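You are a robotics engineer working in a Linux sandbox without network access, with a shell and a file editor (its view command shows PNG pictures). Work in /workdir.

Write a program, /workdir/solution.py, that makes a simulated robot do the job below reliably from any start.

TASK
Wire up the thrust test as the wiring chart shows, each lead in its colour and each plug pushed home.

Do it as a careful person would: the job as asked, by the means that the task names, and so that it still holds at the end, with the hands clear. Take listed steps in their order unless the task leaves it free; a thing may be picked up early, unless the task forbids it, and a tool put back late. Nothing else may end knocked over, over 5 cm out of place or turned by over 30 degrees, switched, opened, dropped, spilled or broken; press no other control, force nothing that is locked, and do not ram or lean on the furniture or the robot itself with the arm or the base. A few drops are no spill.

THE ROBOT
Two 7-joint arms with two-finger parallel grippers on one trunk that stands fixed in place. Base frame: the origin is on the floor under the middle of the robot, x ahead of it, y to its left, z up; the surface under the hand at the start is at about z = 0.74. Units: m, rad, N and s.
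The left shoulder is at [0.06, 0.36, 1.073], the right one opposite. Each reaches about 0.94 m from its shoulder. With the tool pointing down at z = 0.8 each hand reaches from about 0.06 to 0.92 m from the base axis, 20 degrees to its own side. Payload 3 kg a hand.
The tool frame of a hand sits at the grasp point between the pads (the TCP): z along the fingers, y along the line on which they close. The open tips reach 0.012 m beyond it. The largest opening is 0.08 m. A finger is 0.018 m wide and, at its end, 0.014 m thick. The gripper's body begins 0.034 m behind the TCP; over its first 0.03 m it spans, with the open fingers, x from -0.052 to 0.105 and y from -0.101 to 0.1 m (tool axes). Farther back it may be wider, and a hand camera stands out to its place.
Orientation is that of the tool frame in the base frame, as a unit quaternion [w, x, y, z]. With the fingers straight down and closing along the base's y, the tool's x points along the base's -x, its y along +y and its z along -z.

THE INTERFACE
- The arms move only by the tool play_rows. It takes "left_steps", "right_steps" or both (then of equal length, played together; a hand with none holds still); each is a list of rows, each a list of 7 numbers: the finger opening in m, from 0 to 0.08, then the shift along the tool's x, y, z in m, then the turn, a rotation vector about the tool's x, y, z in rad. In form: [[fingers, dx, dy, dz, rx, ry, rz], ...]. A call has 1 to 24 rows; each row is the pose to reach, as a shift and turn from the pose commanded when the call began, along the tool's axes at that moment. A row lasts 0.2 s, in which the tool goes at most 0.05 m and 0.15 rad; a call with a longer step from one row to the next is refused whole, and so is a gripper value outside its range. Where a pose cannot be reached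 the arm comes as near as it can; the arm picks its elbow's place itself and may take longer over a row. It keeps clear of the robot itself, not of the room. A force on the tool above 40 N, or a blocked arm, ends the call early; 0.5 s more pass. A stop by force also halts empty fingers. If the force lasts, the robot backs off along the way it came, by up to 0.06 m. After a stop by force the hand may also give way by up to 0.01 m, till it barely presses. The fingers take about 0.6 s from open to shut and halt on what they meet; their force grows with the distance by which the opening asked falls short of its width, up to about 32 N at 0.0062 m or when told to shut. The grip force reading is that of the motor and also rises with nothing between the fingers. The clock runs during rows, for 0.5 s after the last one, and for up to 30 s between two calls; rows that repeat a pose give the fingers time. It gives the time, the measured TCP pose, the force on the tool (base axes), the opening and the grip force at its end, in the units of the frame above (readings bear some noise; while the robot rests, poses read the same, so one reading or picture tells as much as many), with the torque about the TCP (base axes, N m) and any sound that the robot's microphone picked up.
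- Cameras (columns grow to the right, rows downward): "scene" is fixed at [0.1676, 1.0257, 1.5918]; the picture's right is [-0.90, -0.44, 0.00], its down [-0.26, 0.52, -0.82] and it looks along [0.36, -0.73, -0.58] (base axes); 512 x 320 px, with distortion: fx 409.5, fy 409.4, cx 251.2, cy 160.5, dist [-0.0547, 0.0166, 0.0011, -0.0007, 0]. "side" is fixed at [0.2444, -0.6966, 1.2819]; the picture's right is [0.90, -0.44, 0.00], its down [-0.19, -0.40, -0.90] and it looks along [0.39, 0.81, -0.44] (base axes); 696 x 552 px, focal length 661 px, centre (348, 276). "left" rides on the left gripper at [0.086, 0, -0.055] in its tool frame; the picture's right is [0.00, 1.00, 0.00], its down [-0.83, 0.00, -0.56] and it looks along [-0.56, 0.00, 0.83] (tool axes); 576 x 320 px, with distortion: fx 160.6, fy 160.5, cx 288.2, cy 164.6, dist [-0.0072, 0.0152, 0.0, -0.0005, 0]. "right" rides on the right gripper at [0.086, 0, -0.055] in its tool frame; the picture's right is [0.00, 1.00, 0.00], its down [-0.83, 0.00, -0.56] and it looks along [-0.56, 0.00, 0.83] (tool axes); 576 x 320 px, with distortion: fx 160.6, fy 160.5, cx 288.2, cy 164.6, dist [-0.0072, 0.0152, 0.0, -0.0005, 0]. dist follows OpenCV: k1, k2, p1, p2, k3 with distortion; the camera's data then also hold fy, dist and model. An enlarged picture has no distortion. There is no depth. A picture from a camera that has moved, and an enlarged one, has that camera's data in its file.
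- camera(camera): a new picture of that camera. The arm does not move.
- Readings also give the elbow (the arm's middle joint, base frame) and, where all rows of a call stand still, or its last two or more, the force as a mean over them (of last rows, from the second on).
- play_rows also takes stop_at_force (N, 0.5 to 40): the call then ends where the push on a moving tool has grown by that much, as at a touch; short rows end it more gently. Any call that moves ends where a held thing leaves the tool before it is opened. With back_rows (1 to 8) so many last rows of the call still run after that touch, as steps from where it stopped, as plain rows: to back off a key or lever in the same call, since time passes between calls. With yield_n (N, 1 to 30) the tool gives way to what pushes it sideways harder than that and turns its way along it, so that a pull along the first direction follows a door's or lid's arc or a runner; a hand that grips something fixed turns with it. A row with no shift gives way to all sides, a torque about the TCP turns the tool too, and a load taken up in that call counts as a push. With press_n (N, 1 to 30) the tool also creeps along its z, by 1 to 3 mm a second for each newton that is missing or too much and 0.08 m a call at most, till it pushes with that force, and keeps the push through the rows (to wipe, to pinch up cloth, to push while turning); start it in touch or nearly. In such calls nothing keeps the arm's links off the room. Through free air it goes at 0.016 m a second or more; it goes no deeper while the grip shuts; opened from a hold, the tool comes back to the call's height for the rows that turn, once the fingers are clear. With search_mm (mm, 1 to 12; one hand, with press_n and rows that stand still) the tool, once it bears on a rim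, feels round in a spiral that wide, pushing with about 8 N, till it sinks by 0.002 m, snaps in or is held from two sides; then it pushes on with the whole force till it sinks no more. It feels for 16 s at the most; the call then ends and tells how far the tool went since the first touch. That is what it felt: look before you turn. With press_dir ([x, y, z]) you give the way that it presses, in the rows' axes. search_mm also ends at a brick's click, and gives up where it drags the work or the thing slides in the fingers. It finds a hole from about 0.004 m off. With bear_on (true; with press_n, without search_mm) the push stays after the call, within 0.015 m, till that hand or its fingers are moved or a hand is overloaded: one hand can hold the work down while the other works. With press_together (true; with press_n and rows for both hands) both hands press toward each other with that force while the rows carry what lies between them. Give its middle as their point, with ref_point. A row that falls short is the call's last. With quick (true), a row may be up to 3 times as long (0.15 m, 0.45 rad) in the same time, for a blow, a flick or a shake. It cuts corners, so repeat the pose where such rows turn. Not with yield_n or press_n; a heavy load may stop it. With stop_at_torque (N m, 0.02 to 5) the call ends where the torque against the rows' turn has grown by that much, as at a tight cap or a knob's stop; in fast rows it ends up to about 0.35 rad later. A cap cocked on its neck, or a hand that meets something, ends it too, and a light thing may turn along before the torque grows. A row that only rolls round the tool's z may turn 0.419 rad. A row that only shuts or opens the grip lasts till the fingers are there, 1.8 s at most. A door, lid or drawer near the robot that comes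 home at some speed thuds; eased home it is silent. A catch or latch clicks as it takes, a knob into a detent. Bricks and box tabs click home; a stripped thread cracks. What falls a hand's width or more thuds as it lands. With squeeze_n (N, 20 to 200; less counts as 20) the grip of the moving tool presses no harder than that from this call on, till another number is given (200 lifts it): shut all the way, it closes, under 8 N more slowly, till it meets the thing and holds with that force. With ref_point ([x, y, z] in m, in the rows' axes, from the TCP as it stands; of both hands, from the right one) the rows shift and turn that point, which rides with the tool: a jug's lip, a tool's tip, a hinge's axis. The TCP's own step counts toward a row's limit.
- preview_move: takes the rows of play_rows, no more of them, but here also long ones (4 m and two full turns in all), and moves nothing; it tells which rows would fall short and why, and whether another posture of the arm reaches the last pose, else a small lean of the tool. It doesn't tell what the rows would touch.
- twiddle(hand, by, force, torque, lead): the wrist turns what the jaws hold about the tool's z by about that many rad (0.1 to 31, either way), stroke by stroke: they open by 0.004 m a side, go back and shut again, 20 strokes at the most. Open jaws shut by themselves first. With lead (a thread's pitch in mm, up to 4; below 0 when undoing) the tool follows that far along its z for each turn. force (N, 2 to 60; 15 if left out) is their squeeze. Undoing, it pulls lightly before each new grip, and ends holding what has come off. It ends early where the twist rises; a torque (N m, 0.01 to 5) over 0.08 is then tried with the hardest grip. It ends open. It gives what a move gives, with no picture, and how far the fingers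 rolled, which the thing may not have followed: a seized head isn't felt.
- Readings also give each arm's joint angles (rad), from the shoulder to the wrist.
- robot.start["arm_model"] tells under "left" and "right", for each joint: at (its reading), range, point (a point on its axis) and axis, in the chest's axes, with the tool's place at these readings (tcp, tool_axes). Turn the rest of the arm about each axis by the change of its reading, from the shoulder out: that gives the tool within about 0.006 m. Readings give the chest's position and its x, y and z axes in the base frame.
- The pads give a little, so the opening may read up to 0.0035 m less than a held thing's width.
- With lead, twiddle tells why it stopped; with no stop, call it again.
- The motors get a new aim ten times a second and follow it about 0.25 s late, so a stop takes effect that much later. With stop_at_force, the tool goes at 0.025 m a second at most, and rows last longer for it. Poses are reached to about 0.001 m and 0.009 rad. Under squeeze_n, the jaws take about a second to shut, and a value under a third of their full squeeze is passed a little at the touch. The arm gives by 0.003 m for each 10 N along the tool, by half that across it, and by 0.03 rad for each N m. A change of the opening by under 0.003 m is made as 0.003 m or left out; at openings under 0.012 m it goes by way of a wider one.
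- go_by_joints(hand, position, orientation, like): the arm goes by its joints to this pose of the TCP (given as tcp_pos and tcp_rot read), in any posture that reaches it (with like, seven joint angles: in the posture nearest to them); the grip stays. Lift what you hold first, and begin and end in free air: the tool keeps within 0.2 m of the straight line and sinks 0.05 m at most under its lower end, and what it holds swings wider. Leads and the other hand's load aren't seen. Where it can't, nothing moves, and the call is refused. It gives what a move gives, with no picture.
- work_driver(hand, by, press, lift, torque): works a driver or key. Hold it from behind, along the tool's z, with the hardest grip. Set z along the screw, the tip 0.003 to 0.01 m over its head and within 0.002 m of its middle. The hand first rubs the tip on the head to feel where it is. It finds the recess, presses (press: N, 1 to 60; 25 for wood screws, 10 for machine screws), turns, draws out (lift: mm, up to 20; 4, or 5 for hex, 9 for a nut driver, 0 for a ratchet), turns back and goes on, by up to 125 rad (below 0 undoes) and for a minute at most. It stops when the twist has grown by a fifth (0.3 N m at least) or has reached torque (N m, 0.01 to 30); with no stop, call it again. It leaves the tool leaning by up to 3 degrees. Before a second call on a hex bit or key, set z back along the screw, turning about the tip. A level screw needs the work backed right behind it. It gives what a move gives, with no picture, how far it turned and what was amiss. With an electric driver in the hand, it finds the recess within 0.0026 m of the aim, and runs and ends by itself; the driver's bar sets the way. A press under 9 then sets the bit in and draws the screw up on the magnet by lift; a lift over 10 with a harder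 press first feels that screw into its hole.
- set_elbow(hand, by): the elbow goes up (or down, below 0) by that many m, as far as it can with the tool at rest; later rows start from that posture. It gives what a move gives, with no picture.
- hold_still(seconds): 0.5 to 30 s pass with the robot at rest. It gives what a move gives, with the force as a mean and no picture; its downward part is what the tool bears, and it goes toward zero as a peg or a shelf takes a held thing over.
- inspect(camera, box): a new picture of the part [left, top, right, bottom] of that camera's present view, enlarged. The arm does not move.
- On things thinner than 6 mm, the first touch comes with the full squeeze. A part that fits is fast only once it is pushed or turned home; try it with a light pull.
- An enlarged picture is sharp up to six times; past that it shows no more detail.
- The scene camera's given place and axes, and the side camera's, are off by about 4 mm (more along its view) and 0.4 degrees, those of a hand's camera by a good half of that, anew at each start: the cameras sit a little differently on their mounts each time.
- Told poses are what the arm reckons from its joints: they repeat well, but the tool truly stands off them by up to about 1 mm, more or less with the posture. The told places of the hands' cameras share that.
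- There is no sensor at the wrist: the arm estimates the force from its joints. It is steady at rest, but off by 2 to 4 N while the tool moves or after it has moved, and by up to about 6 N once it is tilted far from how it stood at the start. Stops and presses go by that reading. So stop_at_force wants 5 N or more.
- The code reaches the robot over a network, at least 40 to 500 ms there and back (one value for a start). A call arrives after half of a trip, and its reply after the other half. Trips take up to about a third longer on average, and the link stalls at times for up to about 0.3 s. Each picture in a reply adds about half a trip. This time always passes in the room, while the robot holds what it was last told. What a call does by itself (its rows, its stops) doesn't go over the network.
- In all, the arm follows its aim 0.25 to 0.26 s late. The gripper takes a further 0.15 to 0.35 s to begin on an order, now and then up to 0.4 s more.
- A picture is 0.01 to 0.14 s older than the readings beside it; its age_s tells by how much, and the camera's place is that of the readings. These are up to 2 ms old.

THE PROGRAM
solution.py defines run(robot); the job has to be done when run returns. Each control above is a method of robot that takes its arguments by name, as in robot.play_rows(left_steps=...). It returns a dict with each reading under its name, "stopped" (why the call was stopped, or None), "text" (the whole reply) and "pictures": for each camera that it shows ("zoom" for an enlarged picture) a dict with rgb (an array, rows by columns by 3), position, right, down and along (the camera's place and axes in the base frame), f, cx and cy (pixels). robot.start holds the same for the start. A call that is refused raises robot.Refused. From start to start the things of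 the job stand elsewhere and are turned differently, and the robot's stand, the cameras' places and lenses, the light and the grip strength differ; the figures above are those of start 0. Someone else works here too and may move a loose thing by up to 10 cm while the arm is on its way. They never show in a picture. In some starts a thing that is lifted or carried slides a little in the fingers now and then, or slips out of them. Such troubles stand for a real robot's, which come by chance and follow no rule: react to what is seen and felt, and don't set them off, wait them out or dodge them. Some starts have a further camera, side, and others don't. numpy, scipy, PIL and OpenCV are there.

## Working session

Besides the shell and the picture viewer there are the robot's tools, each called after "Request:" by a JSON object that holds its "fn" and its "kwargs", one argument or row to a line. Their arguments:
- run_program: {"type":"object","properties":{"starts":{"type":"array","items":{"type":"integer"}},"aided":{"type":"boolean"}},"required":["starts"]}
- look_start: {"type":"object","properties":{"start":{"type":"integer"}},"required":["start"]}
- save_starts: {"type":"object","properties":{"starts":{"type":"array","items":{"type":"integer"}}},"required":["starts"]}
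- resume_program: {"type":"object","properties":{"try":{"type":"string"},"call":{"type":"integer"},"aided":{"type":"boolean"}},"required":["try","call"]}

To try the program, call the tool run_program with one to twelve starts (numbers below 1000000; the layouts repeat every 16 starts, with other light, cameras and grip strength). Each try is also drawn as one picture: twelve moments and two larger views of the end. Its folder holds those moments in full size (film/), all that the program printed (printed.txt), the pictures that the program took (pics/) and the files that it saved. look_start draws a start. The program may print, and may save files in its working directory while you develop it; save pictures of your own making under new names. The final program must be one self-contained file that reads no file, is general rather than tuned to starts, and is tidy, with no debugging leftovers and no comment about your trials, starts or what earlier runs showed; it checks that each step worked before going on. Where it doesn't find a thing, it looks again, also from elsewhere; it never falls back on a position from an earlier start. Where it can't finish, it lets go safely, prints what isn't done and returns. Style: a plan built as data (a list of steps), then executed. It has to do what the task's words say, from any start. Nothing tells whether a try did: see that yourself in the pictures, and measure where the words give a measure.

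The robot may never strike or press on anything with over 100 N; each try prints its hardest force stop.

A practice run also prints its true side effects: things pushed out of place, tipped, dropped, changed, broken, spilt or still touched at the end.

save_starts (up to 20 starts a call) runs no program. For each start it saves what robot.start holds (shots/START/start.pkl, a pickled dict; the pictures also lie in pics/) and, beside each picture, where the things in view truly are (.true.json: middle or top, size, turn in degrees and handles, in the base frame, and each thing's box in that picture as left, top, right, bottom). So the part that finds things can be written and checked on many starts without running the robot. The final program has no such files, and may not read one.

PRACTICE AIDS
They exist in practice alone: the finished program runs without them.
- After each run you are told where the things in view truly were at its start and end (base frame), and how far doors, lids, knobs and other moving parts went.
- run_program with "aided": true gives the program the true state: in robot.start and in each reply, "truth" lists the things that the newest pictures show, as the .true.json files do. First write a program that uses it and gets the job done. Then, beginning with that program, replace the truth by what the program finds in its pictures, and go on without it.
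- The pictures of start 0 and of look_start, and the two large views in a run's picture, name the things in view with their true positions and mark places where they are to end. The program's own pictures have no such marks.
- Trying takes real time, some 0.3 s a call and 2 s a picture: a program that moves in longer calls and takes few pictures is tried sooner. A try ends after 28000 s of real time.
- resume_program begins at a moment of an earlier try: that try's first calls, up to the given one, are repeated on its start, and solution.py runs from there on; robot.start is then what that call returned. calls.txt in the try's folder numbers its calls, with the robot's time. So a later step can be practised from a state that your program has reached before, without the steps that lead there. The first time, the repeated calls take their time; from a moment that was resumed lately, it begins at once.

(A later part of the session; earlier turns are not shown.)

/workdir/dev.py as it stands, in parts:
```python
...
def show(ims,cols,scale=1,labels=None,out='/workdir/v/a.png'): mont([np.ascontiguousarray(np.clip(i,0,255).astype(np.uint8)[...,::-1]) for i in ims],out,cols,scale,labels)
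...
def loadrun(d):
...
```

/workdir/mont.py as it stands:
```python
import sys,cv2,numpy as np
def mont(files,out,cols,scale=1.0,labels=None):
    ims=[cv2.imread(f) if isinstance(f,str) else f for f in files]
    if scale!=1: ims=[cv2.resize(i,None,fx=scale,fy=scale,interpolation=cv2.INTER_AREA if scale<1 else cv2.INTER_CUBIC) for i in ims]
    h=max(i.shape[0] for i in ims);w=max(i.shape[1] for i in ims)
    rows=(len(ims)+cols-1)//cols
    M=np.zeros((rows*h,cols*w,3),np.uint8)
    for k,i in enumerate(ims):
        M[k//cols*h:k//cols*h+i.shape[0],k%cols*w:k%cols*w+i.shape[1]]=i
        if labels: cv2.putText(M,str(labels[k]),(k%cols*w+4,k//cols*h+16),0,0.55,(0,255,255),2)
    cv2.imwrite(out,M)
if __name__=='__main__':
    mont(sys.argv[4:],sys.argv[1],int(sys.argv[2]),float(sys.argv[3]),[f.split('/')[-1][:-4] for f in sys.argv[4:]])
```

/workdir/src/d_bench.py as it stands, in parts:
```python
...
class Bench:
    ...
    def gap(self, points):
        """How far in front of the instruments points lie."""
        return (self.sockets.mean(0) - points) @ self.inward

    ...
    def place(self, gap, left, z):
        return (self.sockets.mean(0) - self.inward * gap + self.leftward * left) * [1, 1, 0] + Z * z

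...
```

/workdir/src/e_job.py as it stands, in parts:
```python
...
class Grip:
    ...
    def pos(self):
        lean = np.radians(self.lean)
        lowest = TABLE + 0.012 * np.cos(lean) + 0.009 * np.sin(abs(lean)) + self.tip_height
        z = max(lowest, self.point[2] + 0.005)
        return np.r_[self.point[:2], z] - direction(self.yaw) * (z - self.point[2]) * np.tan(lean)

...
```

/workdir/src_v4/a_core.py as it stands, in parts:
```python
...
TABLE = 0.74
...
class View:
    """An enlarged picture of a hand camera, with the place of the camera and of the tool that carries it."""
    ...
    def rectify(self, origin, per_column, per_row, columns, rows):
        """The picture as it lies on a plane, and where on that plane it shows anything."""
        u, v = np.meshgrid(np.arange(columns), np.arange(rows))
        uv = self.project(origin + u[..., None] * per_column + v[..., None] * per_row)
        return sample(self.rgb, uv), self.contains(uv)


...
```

View /workdir/runs/018_start2004/film.png

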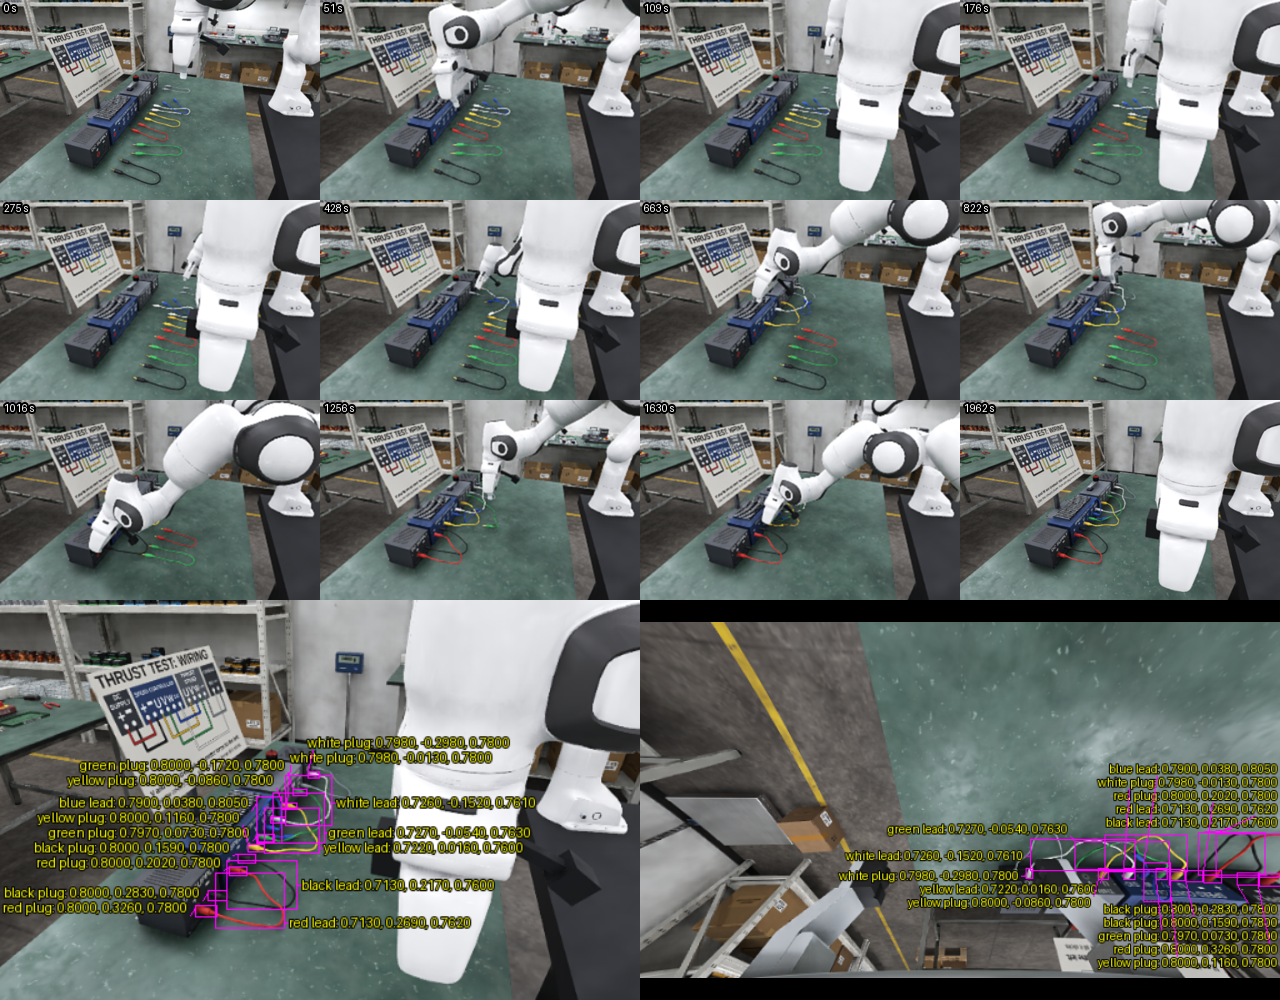

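View /workdir/runs/018_start2002/film.png

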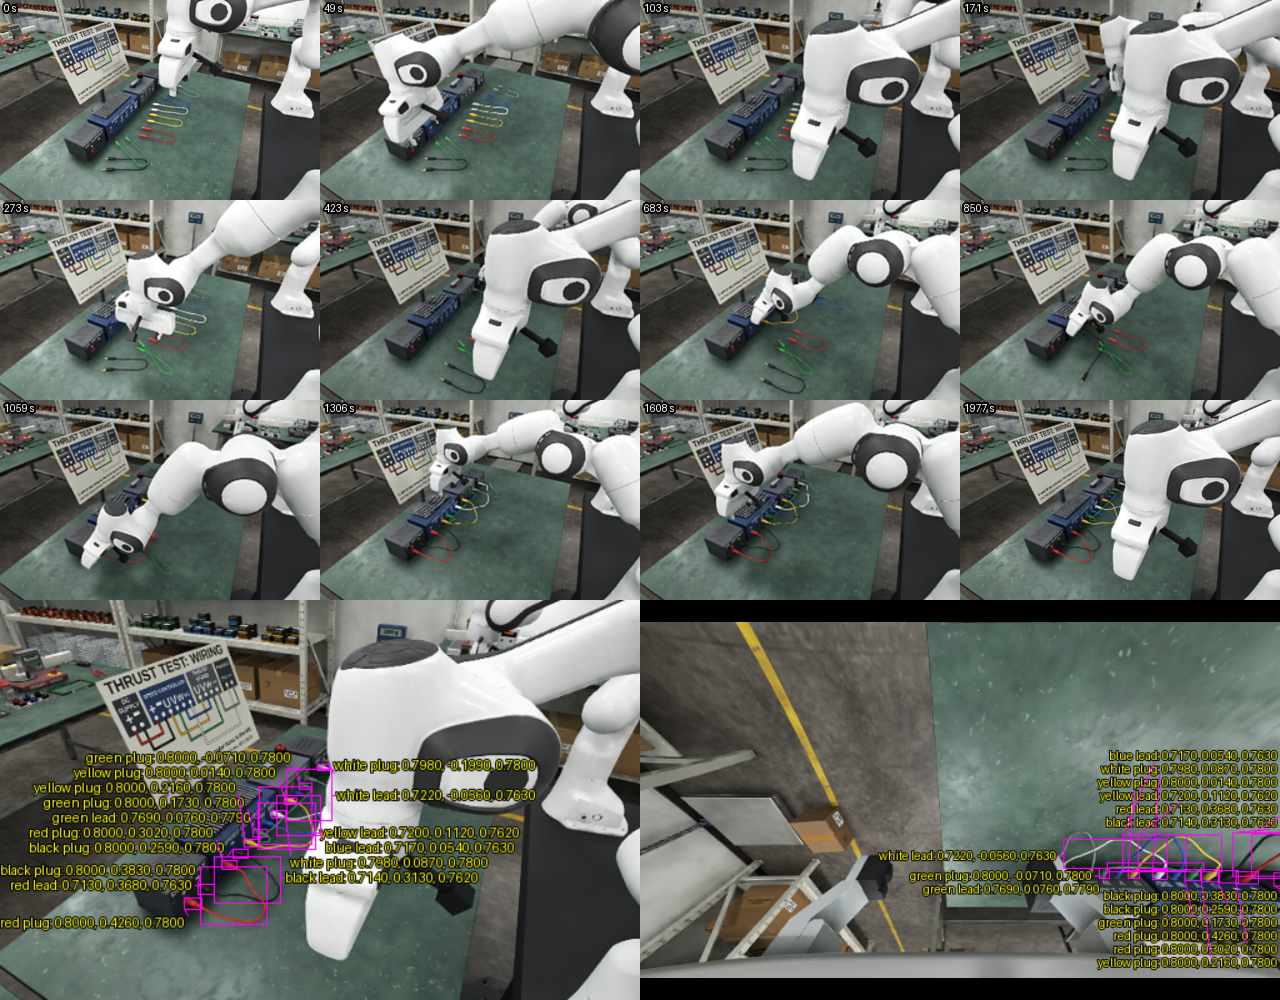

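```bash
cd /workdir && cat > t37.py <<'EOF'
# run, first call, last call, every nth: the program's own pictures
import sys,glob,cv2,re,json,numpy as np
from mont import mont
d='runs/'+sys.argv[1];a,b=int(sys.argv[2]),int(sys.argv[3]);step=int(sys.argv[4]) if len(sys.argv)>4 else 1
T={int(l.split()[0]):l.split()[1] for l in open(d+'/calls.txt')}
fs=sorted((int(re.search(r'(\d+)_zoom',f).group(1)),f) for f in glob.glob(d+'/pics/*_zoom.png'))
fs=[f for f in fs if a<=f[0]<=b][::step][:30]
mont([np.ascontiguousarray(cv2.imread(f)[::-1,::-1]) for n,f in fs],'v/a.png',5,0.66,['%d %ss'%(n,T.get(n)) for n,f in fs])
EOF
ls runs/018_start2004/pics | wc -l; awk '$2>600 && $2<900' runs/018_start2004/calls.txt | awk '{printf "%s:%s:%s ", $1,$2,substr($4,1,4)}'; python3 t37.py 018_start2004 355 440
```

```text
690
352:602.2:play 353:604.7:play 354:606.8:play 355:608.0:play 356:610.2:play 357:611.5:play 358:612.4:play 359:612.5:insp 360:614.5:play 361:614.5:insp 362:615.8:play 363:615.9:insp 364:620.9:go_b 365:624.2:go_b 366:625.1:play 367:625.2:insp 368:626.6:play 369:626.6:insp 370:628.7:play 371:631.3:play 372:633.5:play 373:641.0:play 374:641.1:insp 375:647.4:play 376:650.5:play 377:652.9:play 378:654.9:play 379:657.9:play 380:659.0:play 381:661.6:play 382:662.7:play 383:665.4:go_b 384:668.1:go_b 385:668.1:insp 386:669.4:play 387:669.5:insp 388:671.5:play 389:671.6:insp 390:674.6:go_b 391:674.7:insp 392:676.8:play 393:676.8:insp 394:679.1:play 395:679.1:insp 396:683.2:go_b 397:684.5:play 398:684.6:insp 399:685.5:play 400:685.6:insp 401:686.9:play 402:689.5:play 403:691.6:play 404:697.4:play 405:698.7:play 406:701.2:play 407:704.0:play 408:705.1:play 409:707.3:play 410:708.6:play 411:714.3:go_b 412:714.4:insp 413:715.7:play 414:715.7:insp 415:717.0:play 416:717.1:insp 417:722.0:go_b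 418:723.9:play 419:726.5:play 420:729.1:play 421:735.5:play 422:736.5:play 423:738.6:play 424:739.8:play 425:742.4:play 426:743.7:play 427:747.1:go_b 428:747.2:insp 429:748.5:play 430:748.5:insp 431:749.8:play 432:749.9:insp 433:754.2:go_b 434:756.6:go_b 435:757.9:play 436:758.0:insp 437:759.3:play 438:759.3:insp 439:760.6:play 440:763.2:play 441:765.4:play 442:774.0:play 443:774.0:insp 444:780.1:play 445:782.4:play 446:785.2:play 447:787.6:play 448:788.8:play 449:791.3:play 450:792.5:play 451:794.9:play 452:796.0:play 453:797.8:go_b 454:797.9:insp 455:800.0:play 456:800.0:insp 457:802.5:play 458:802.5:insp 459:806.3:go_b 460:806.3:insp 461:807.6:play 462:807.7:insp 463:809.9:play 464:810.0:insp 465:813.4:go_b 466:813.4:insp 467:815.6:play 468:815.6:insp 469:817.2:play 470:817.3:insp 471:822.1:go_b 472:822.2:insp 473:823.7:play 474:823.8:insp 475:825.5:play 476:825.5:insp 477:831.6:go_b 478:835.4:go_b 479:835.4:insp 480:837.5:play 481:837.6:insp 482:839.0:play 483:839.0:insp 484:842.5:go_b 485:844.2:play 486:846.8:play 487:849.4:play 488:850.7:play 489:852.5:play 490:854.7:play 491:855.8:play 492:858.6:play 493:859.7:play 494:860.8:go_b 495:860.9:insp 496:862.3:play 497:862.3:insp 498:863.8:play 499:863.8:insp 500:867.3:go_b 501:868.8:play 502:871.4:play 503:873.7:play 504:875.3:play 505:877.3:play 506:879.6:play 507:880.8:play 508:883.4:play 509:884.5:play 510:885.8:go_b 511:885.8:insp 512:887.2:play 513:887.2:insp 514:889.3:play 515:889.4:insp 516:892.9:go_b 517:894.9:play 518:894.9:insp 519:895.8:play 520:895.9:insp 521:897.3:play 522:899.7:play 
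```

View /workdir/v/a.png

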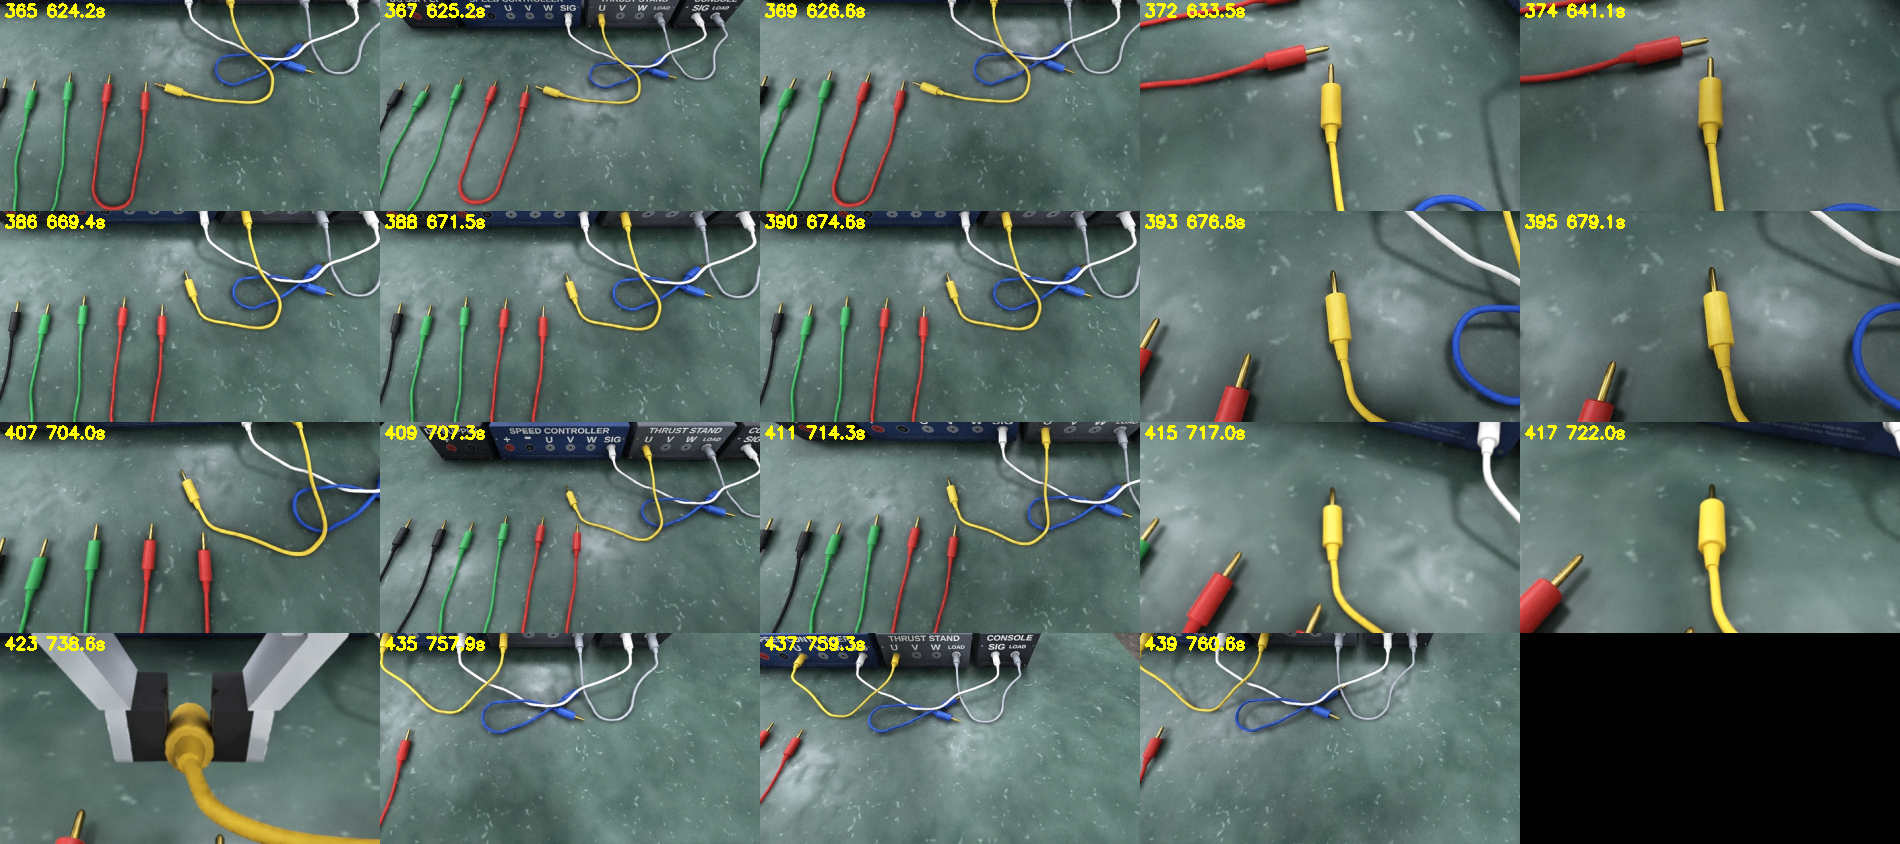

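```bash
cd /workdir && python3 t37.py 018_start2004 440 530
```

```text
(no output)
```

View /workdir/v/a.png

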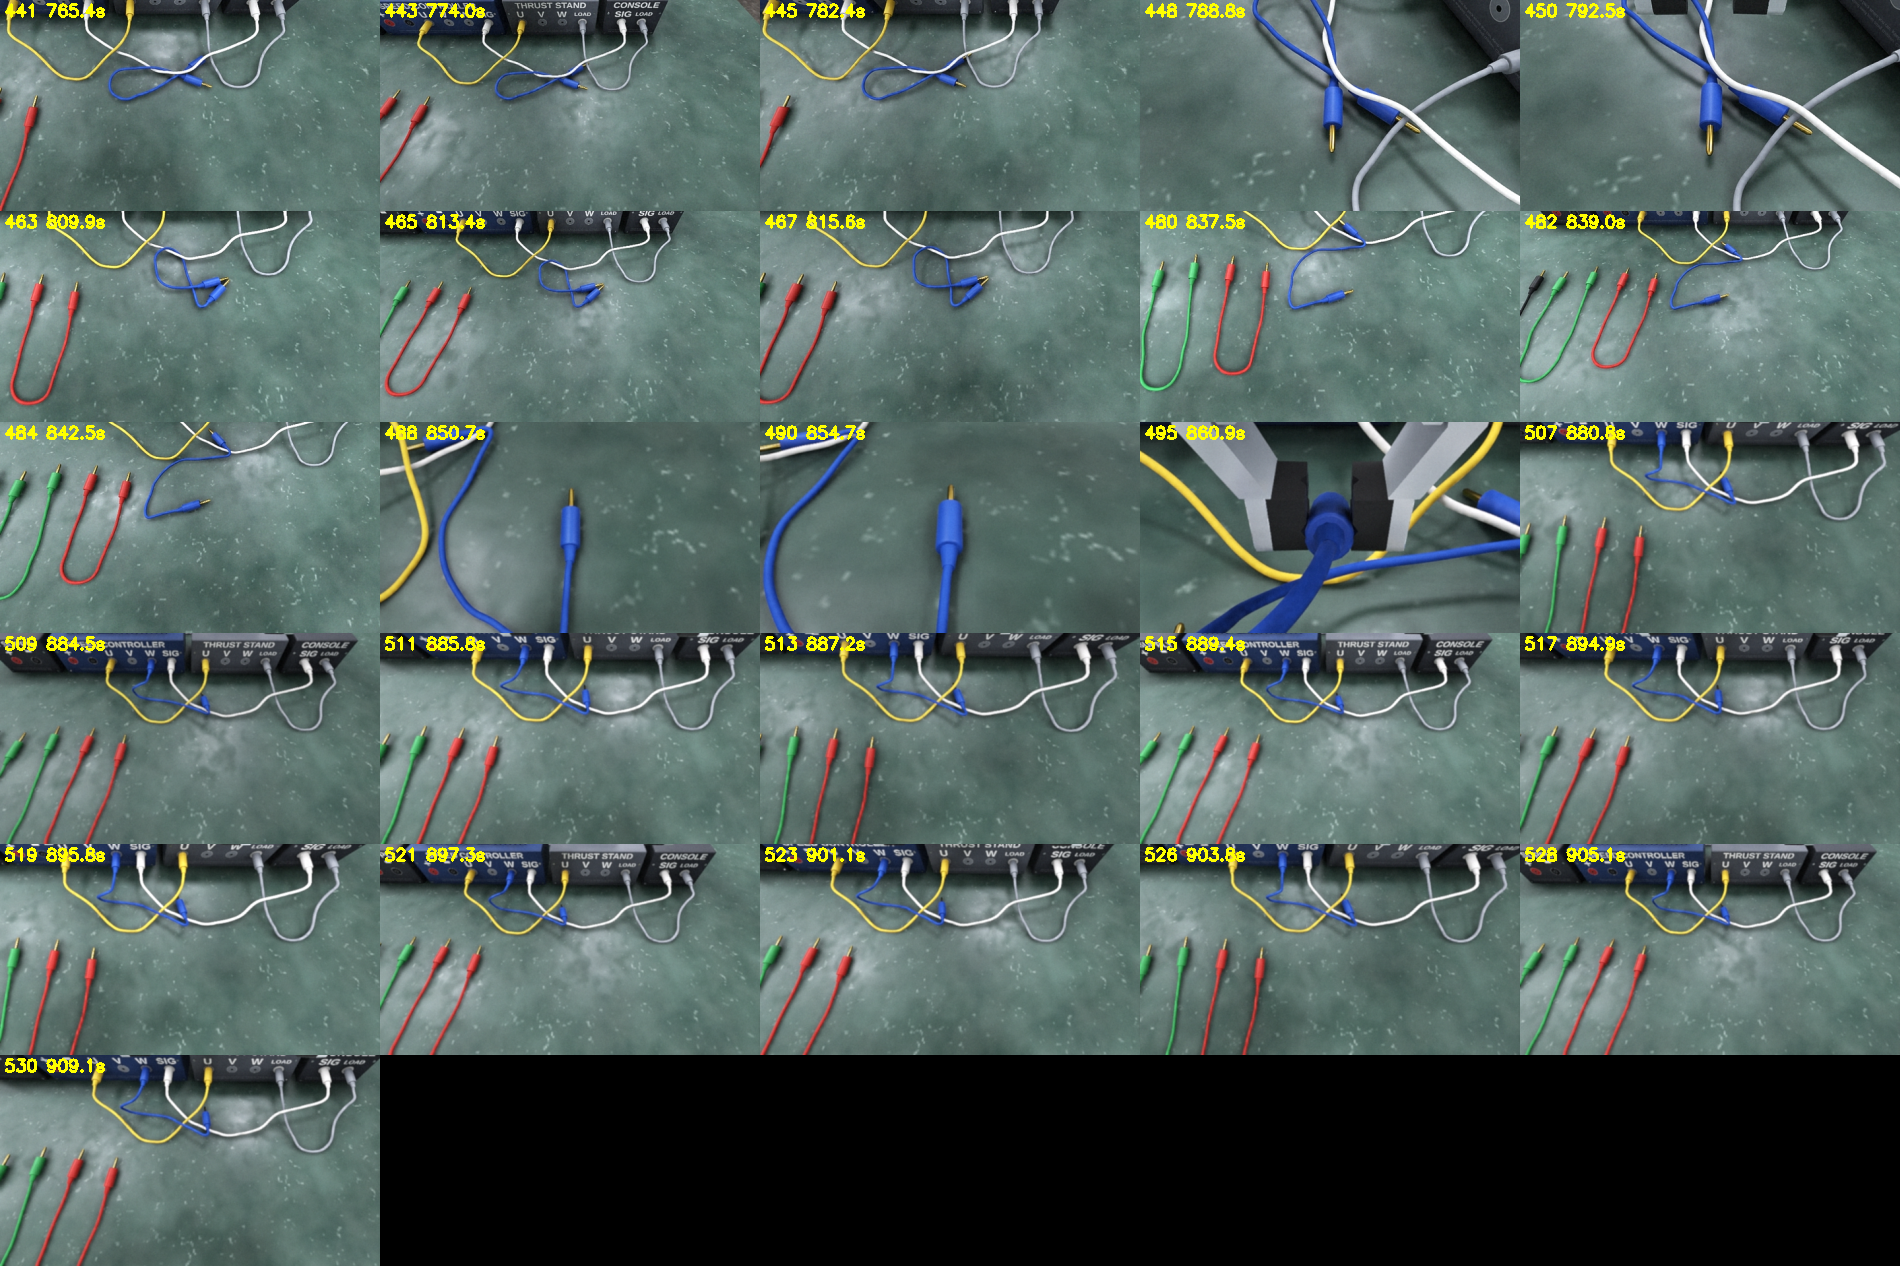

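```bash
cd /workdir && python3 t37.py 018_start2004 530 1300 9
```

```text
(no output)
```

View /workdir/v/a.png

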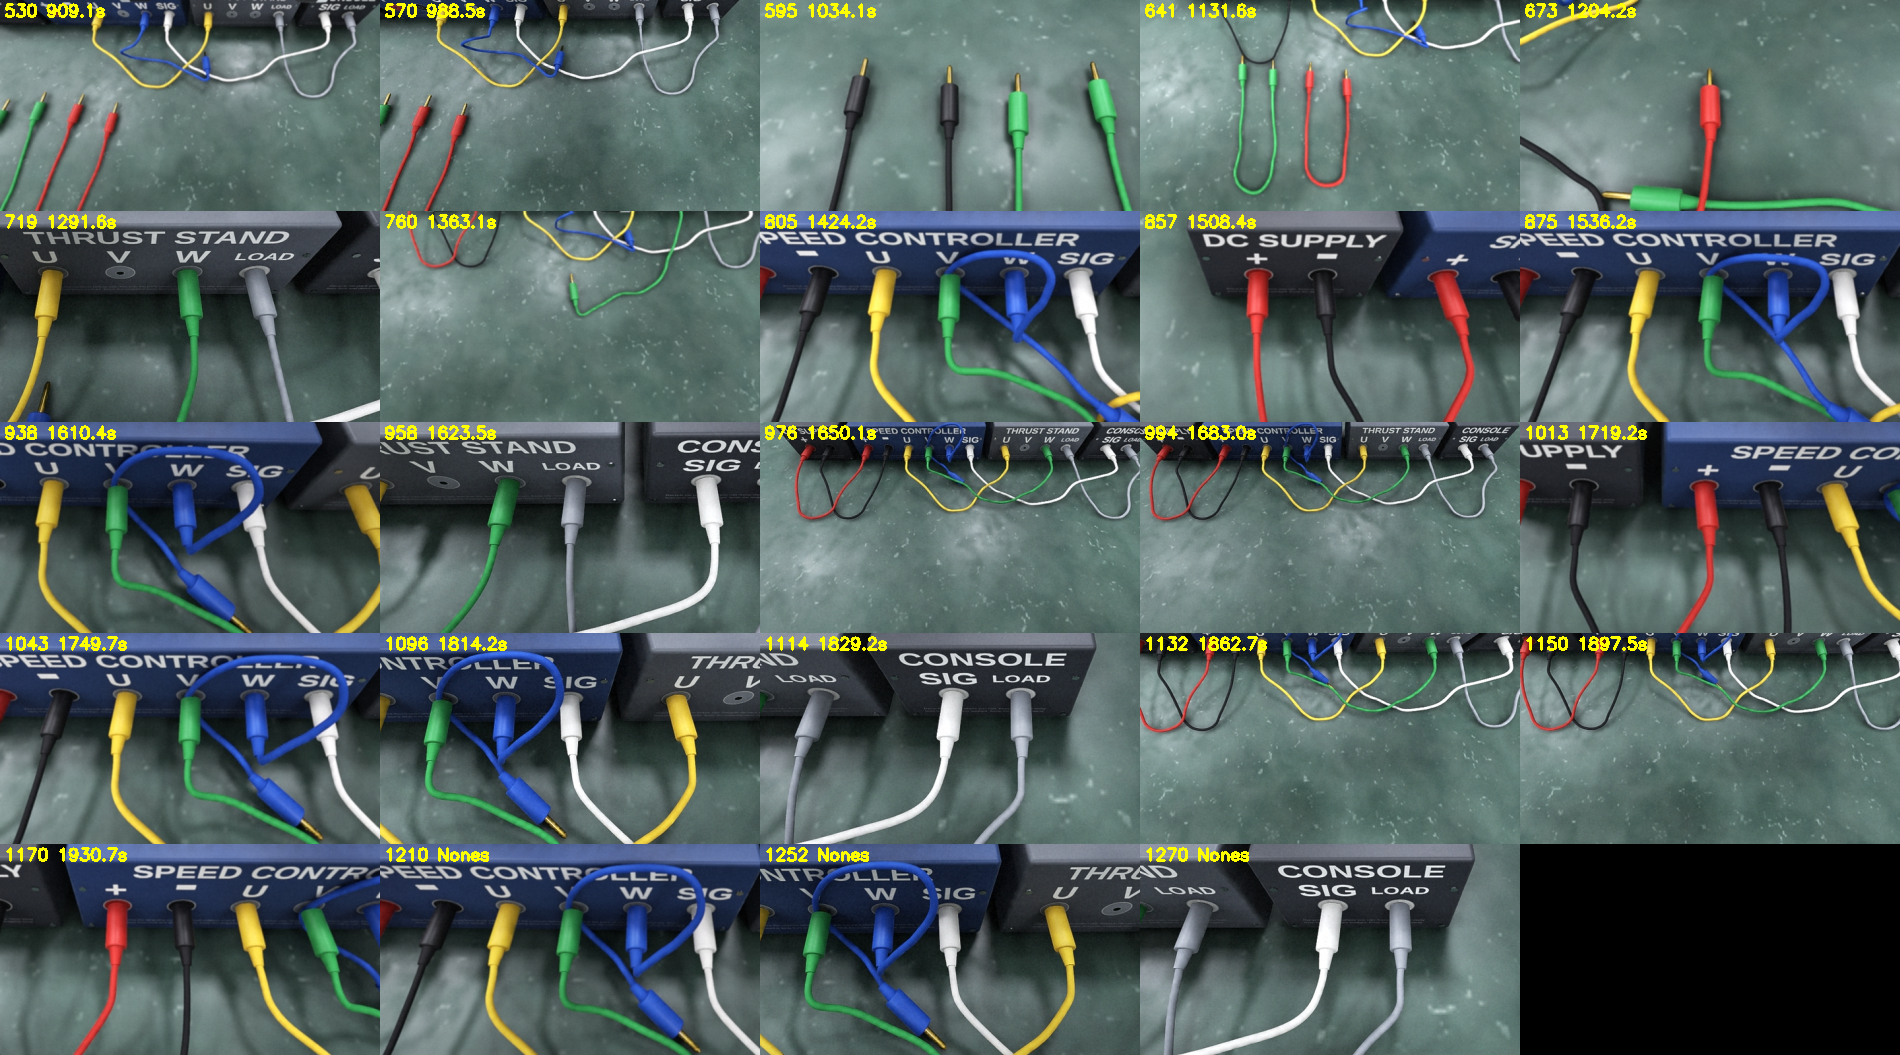

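```bash
cd /workdir && python3 t37.py 018_start2002 640 1300 8; cp v/a.png v/b.png; python3 t37.py 018_start2004 60 365 3
```

```text
(no output)
```

View /workdir/v/b.png

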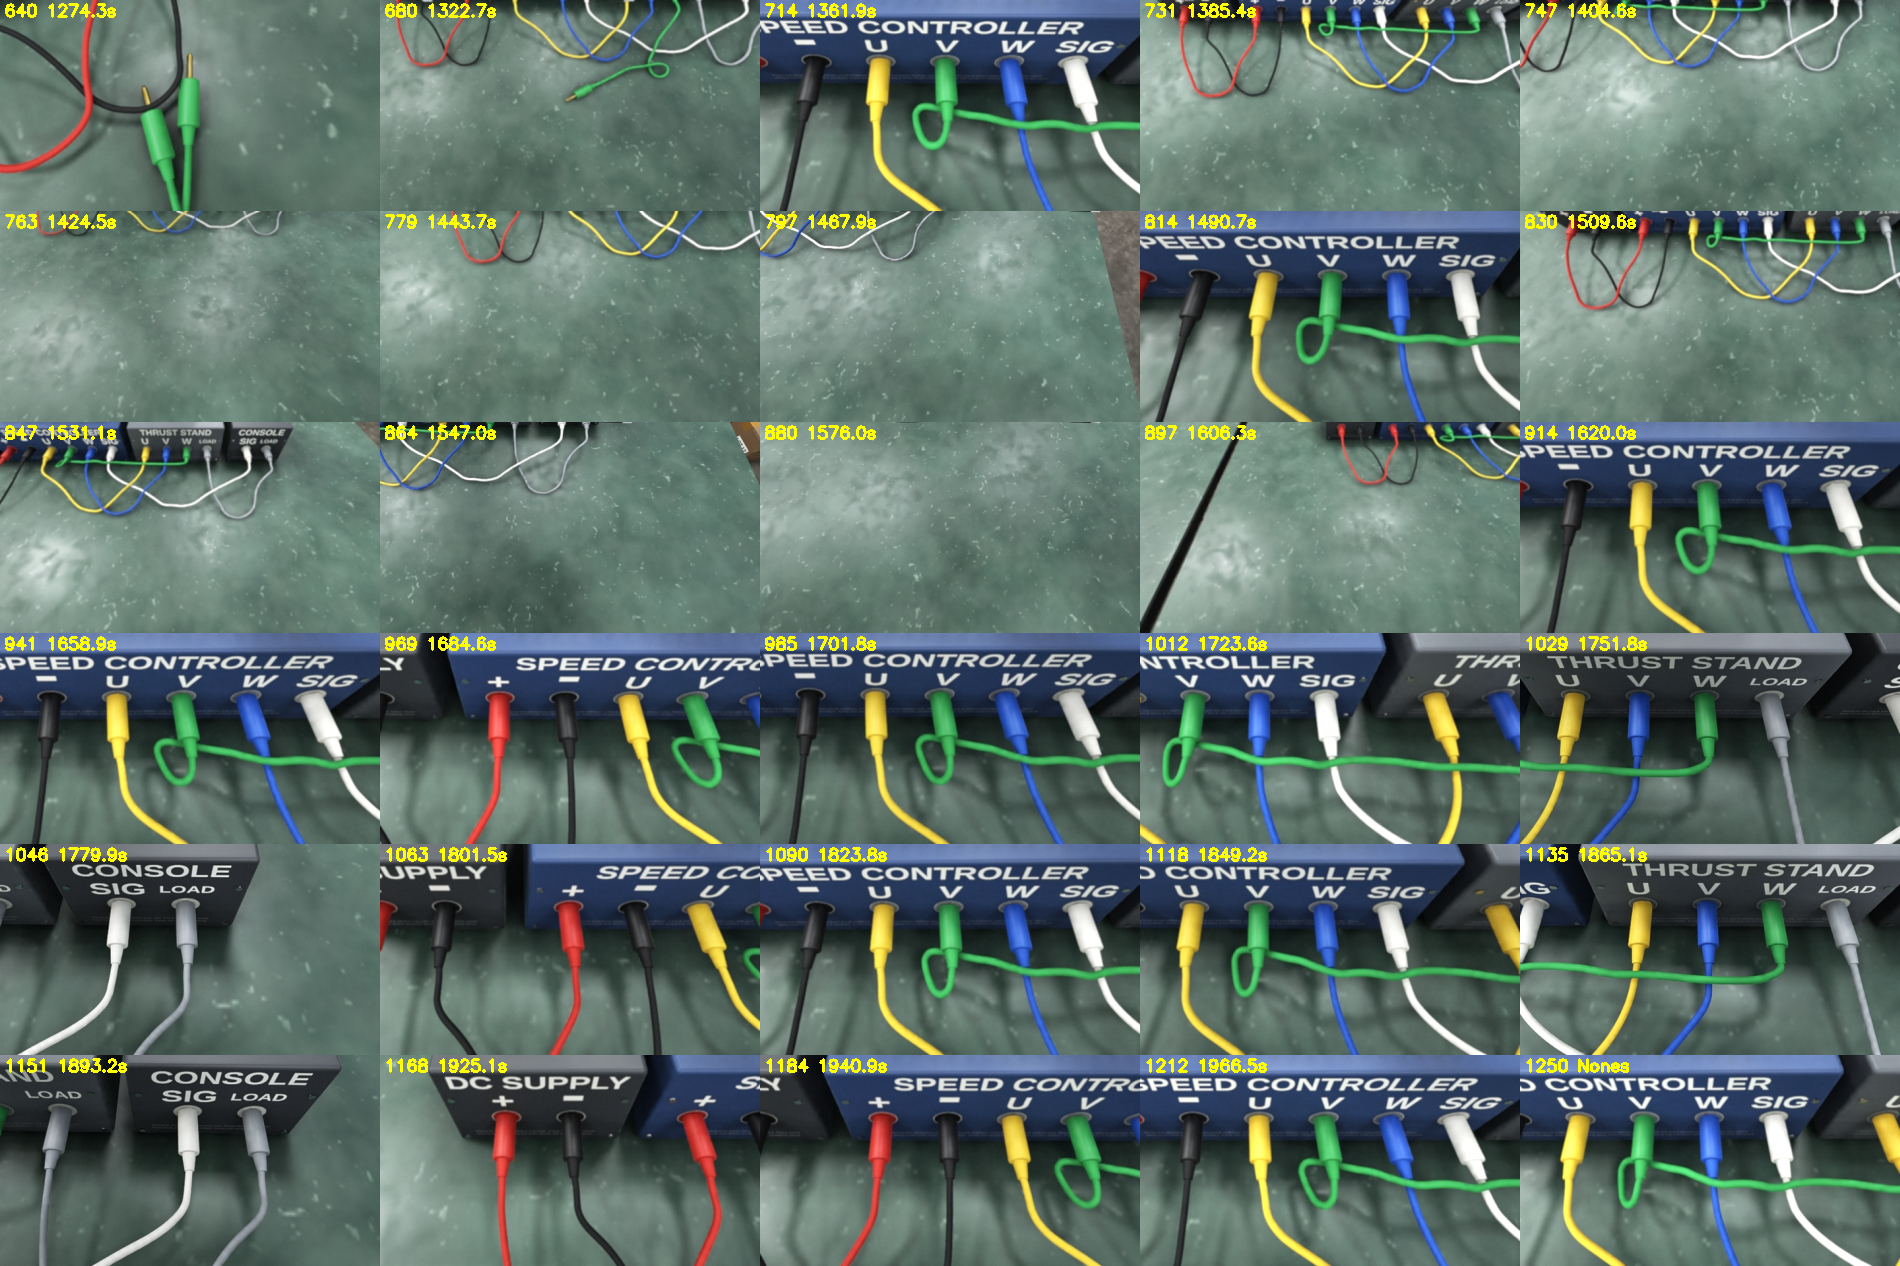

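View /workdir/v/a.png

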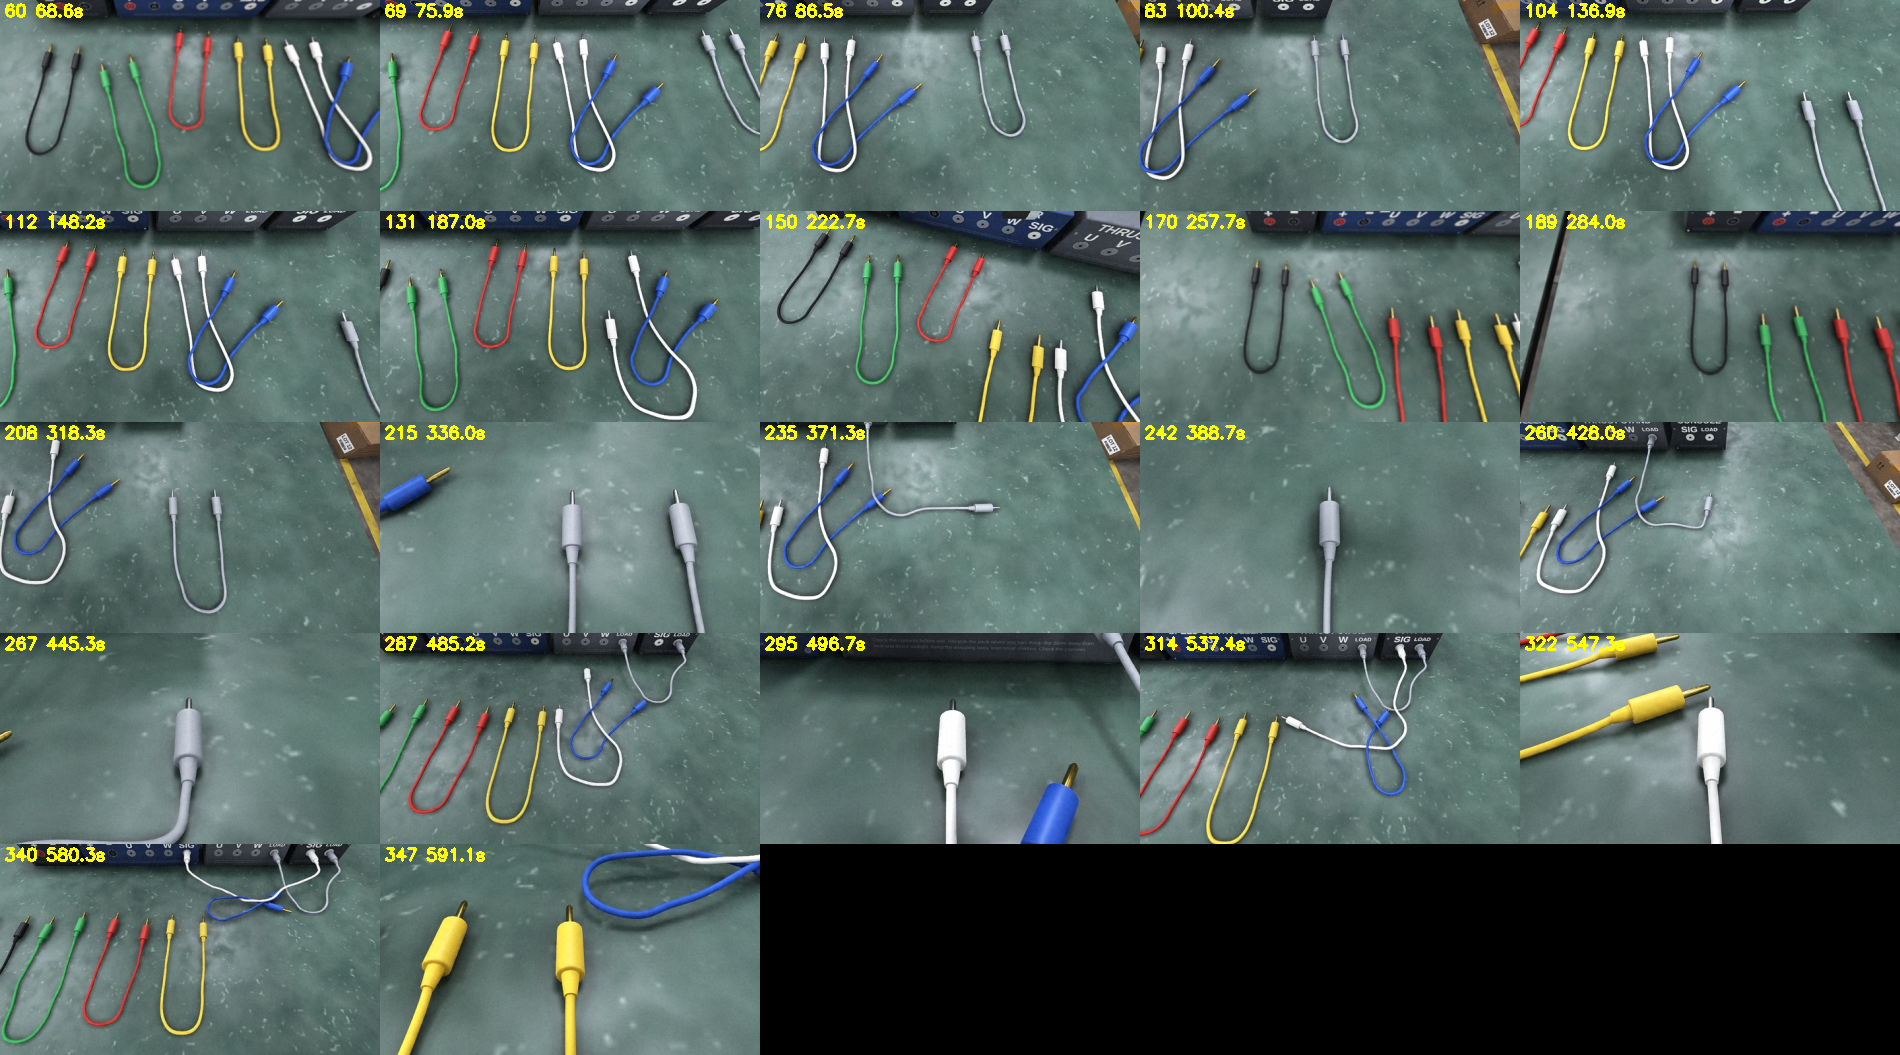

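```bash
cd /workdir && cat > t38.py <<'EOF'
# top view mosaics of the table from the first four surveys of each layout
from dev import *
runs={0:'013_start0',1:'017_start33',2:'017_start34',3:'016_start19',4:'017_start36',5:'015_start5',6:'016_start22',7:'013_start7',8:'017_start24',9:'016_start25',10:'016_start26',11:'016_start27',12:'016_start28',13:'016_start29',14:'017_start30',15:'017_start31'}
ims=[];lab=[]
for k,d in runs.items():
    log,calls,B,sight=loadrun('runs/'+d)
    L=[l for l in log if 'survey' in l['stack']][:12]
    out=np.zeros((400,900,3));best=np.full((400,900),9.)
    o=B.place(-0.0,0.5,TABLE+0.003);u,v=np.meshgrid(np.arange(900),np.arange(400));P=o-B.leftward*u[...,None]*0.00111-B.inward*v[...,None]*0.00111
    for l in L:
        V=View(l['pic'],np.zeros(3));rgb,ok=V.rectify(o,-B.leftward*0.00111,-B.inward*0.00111,900,400)
        dist=np.abs((P-V.pos)@B.leftward)+(~ok)*9+0.05*(V.pos[2]>0 and abs(B.gap(V.pos)-0.314)>0.02)
        m=dist<best;out[m]=rgb[m];best[m]=dist[m]
    ims.append(out);lab.append(str(k))
show(ims,3,0.7,lab)
EOF
python3 t38.py
```

```text
(no output)
```

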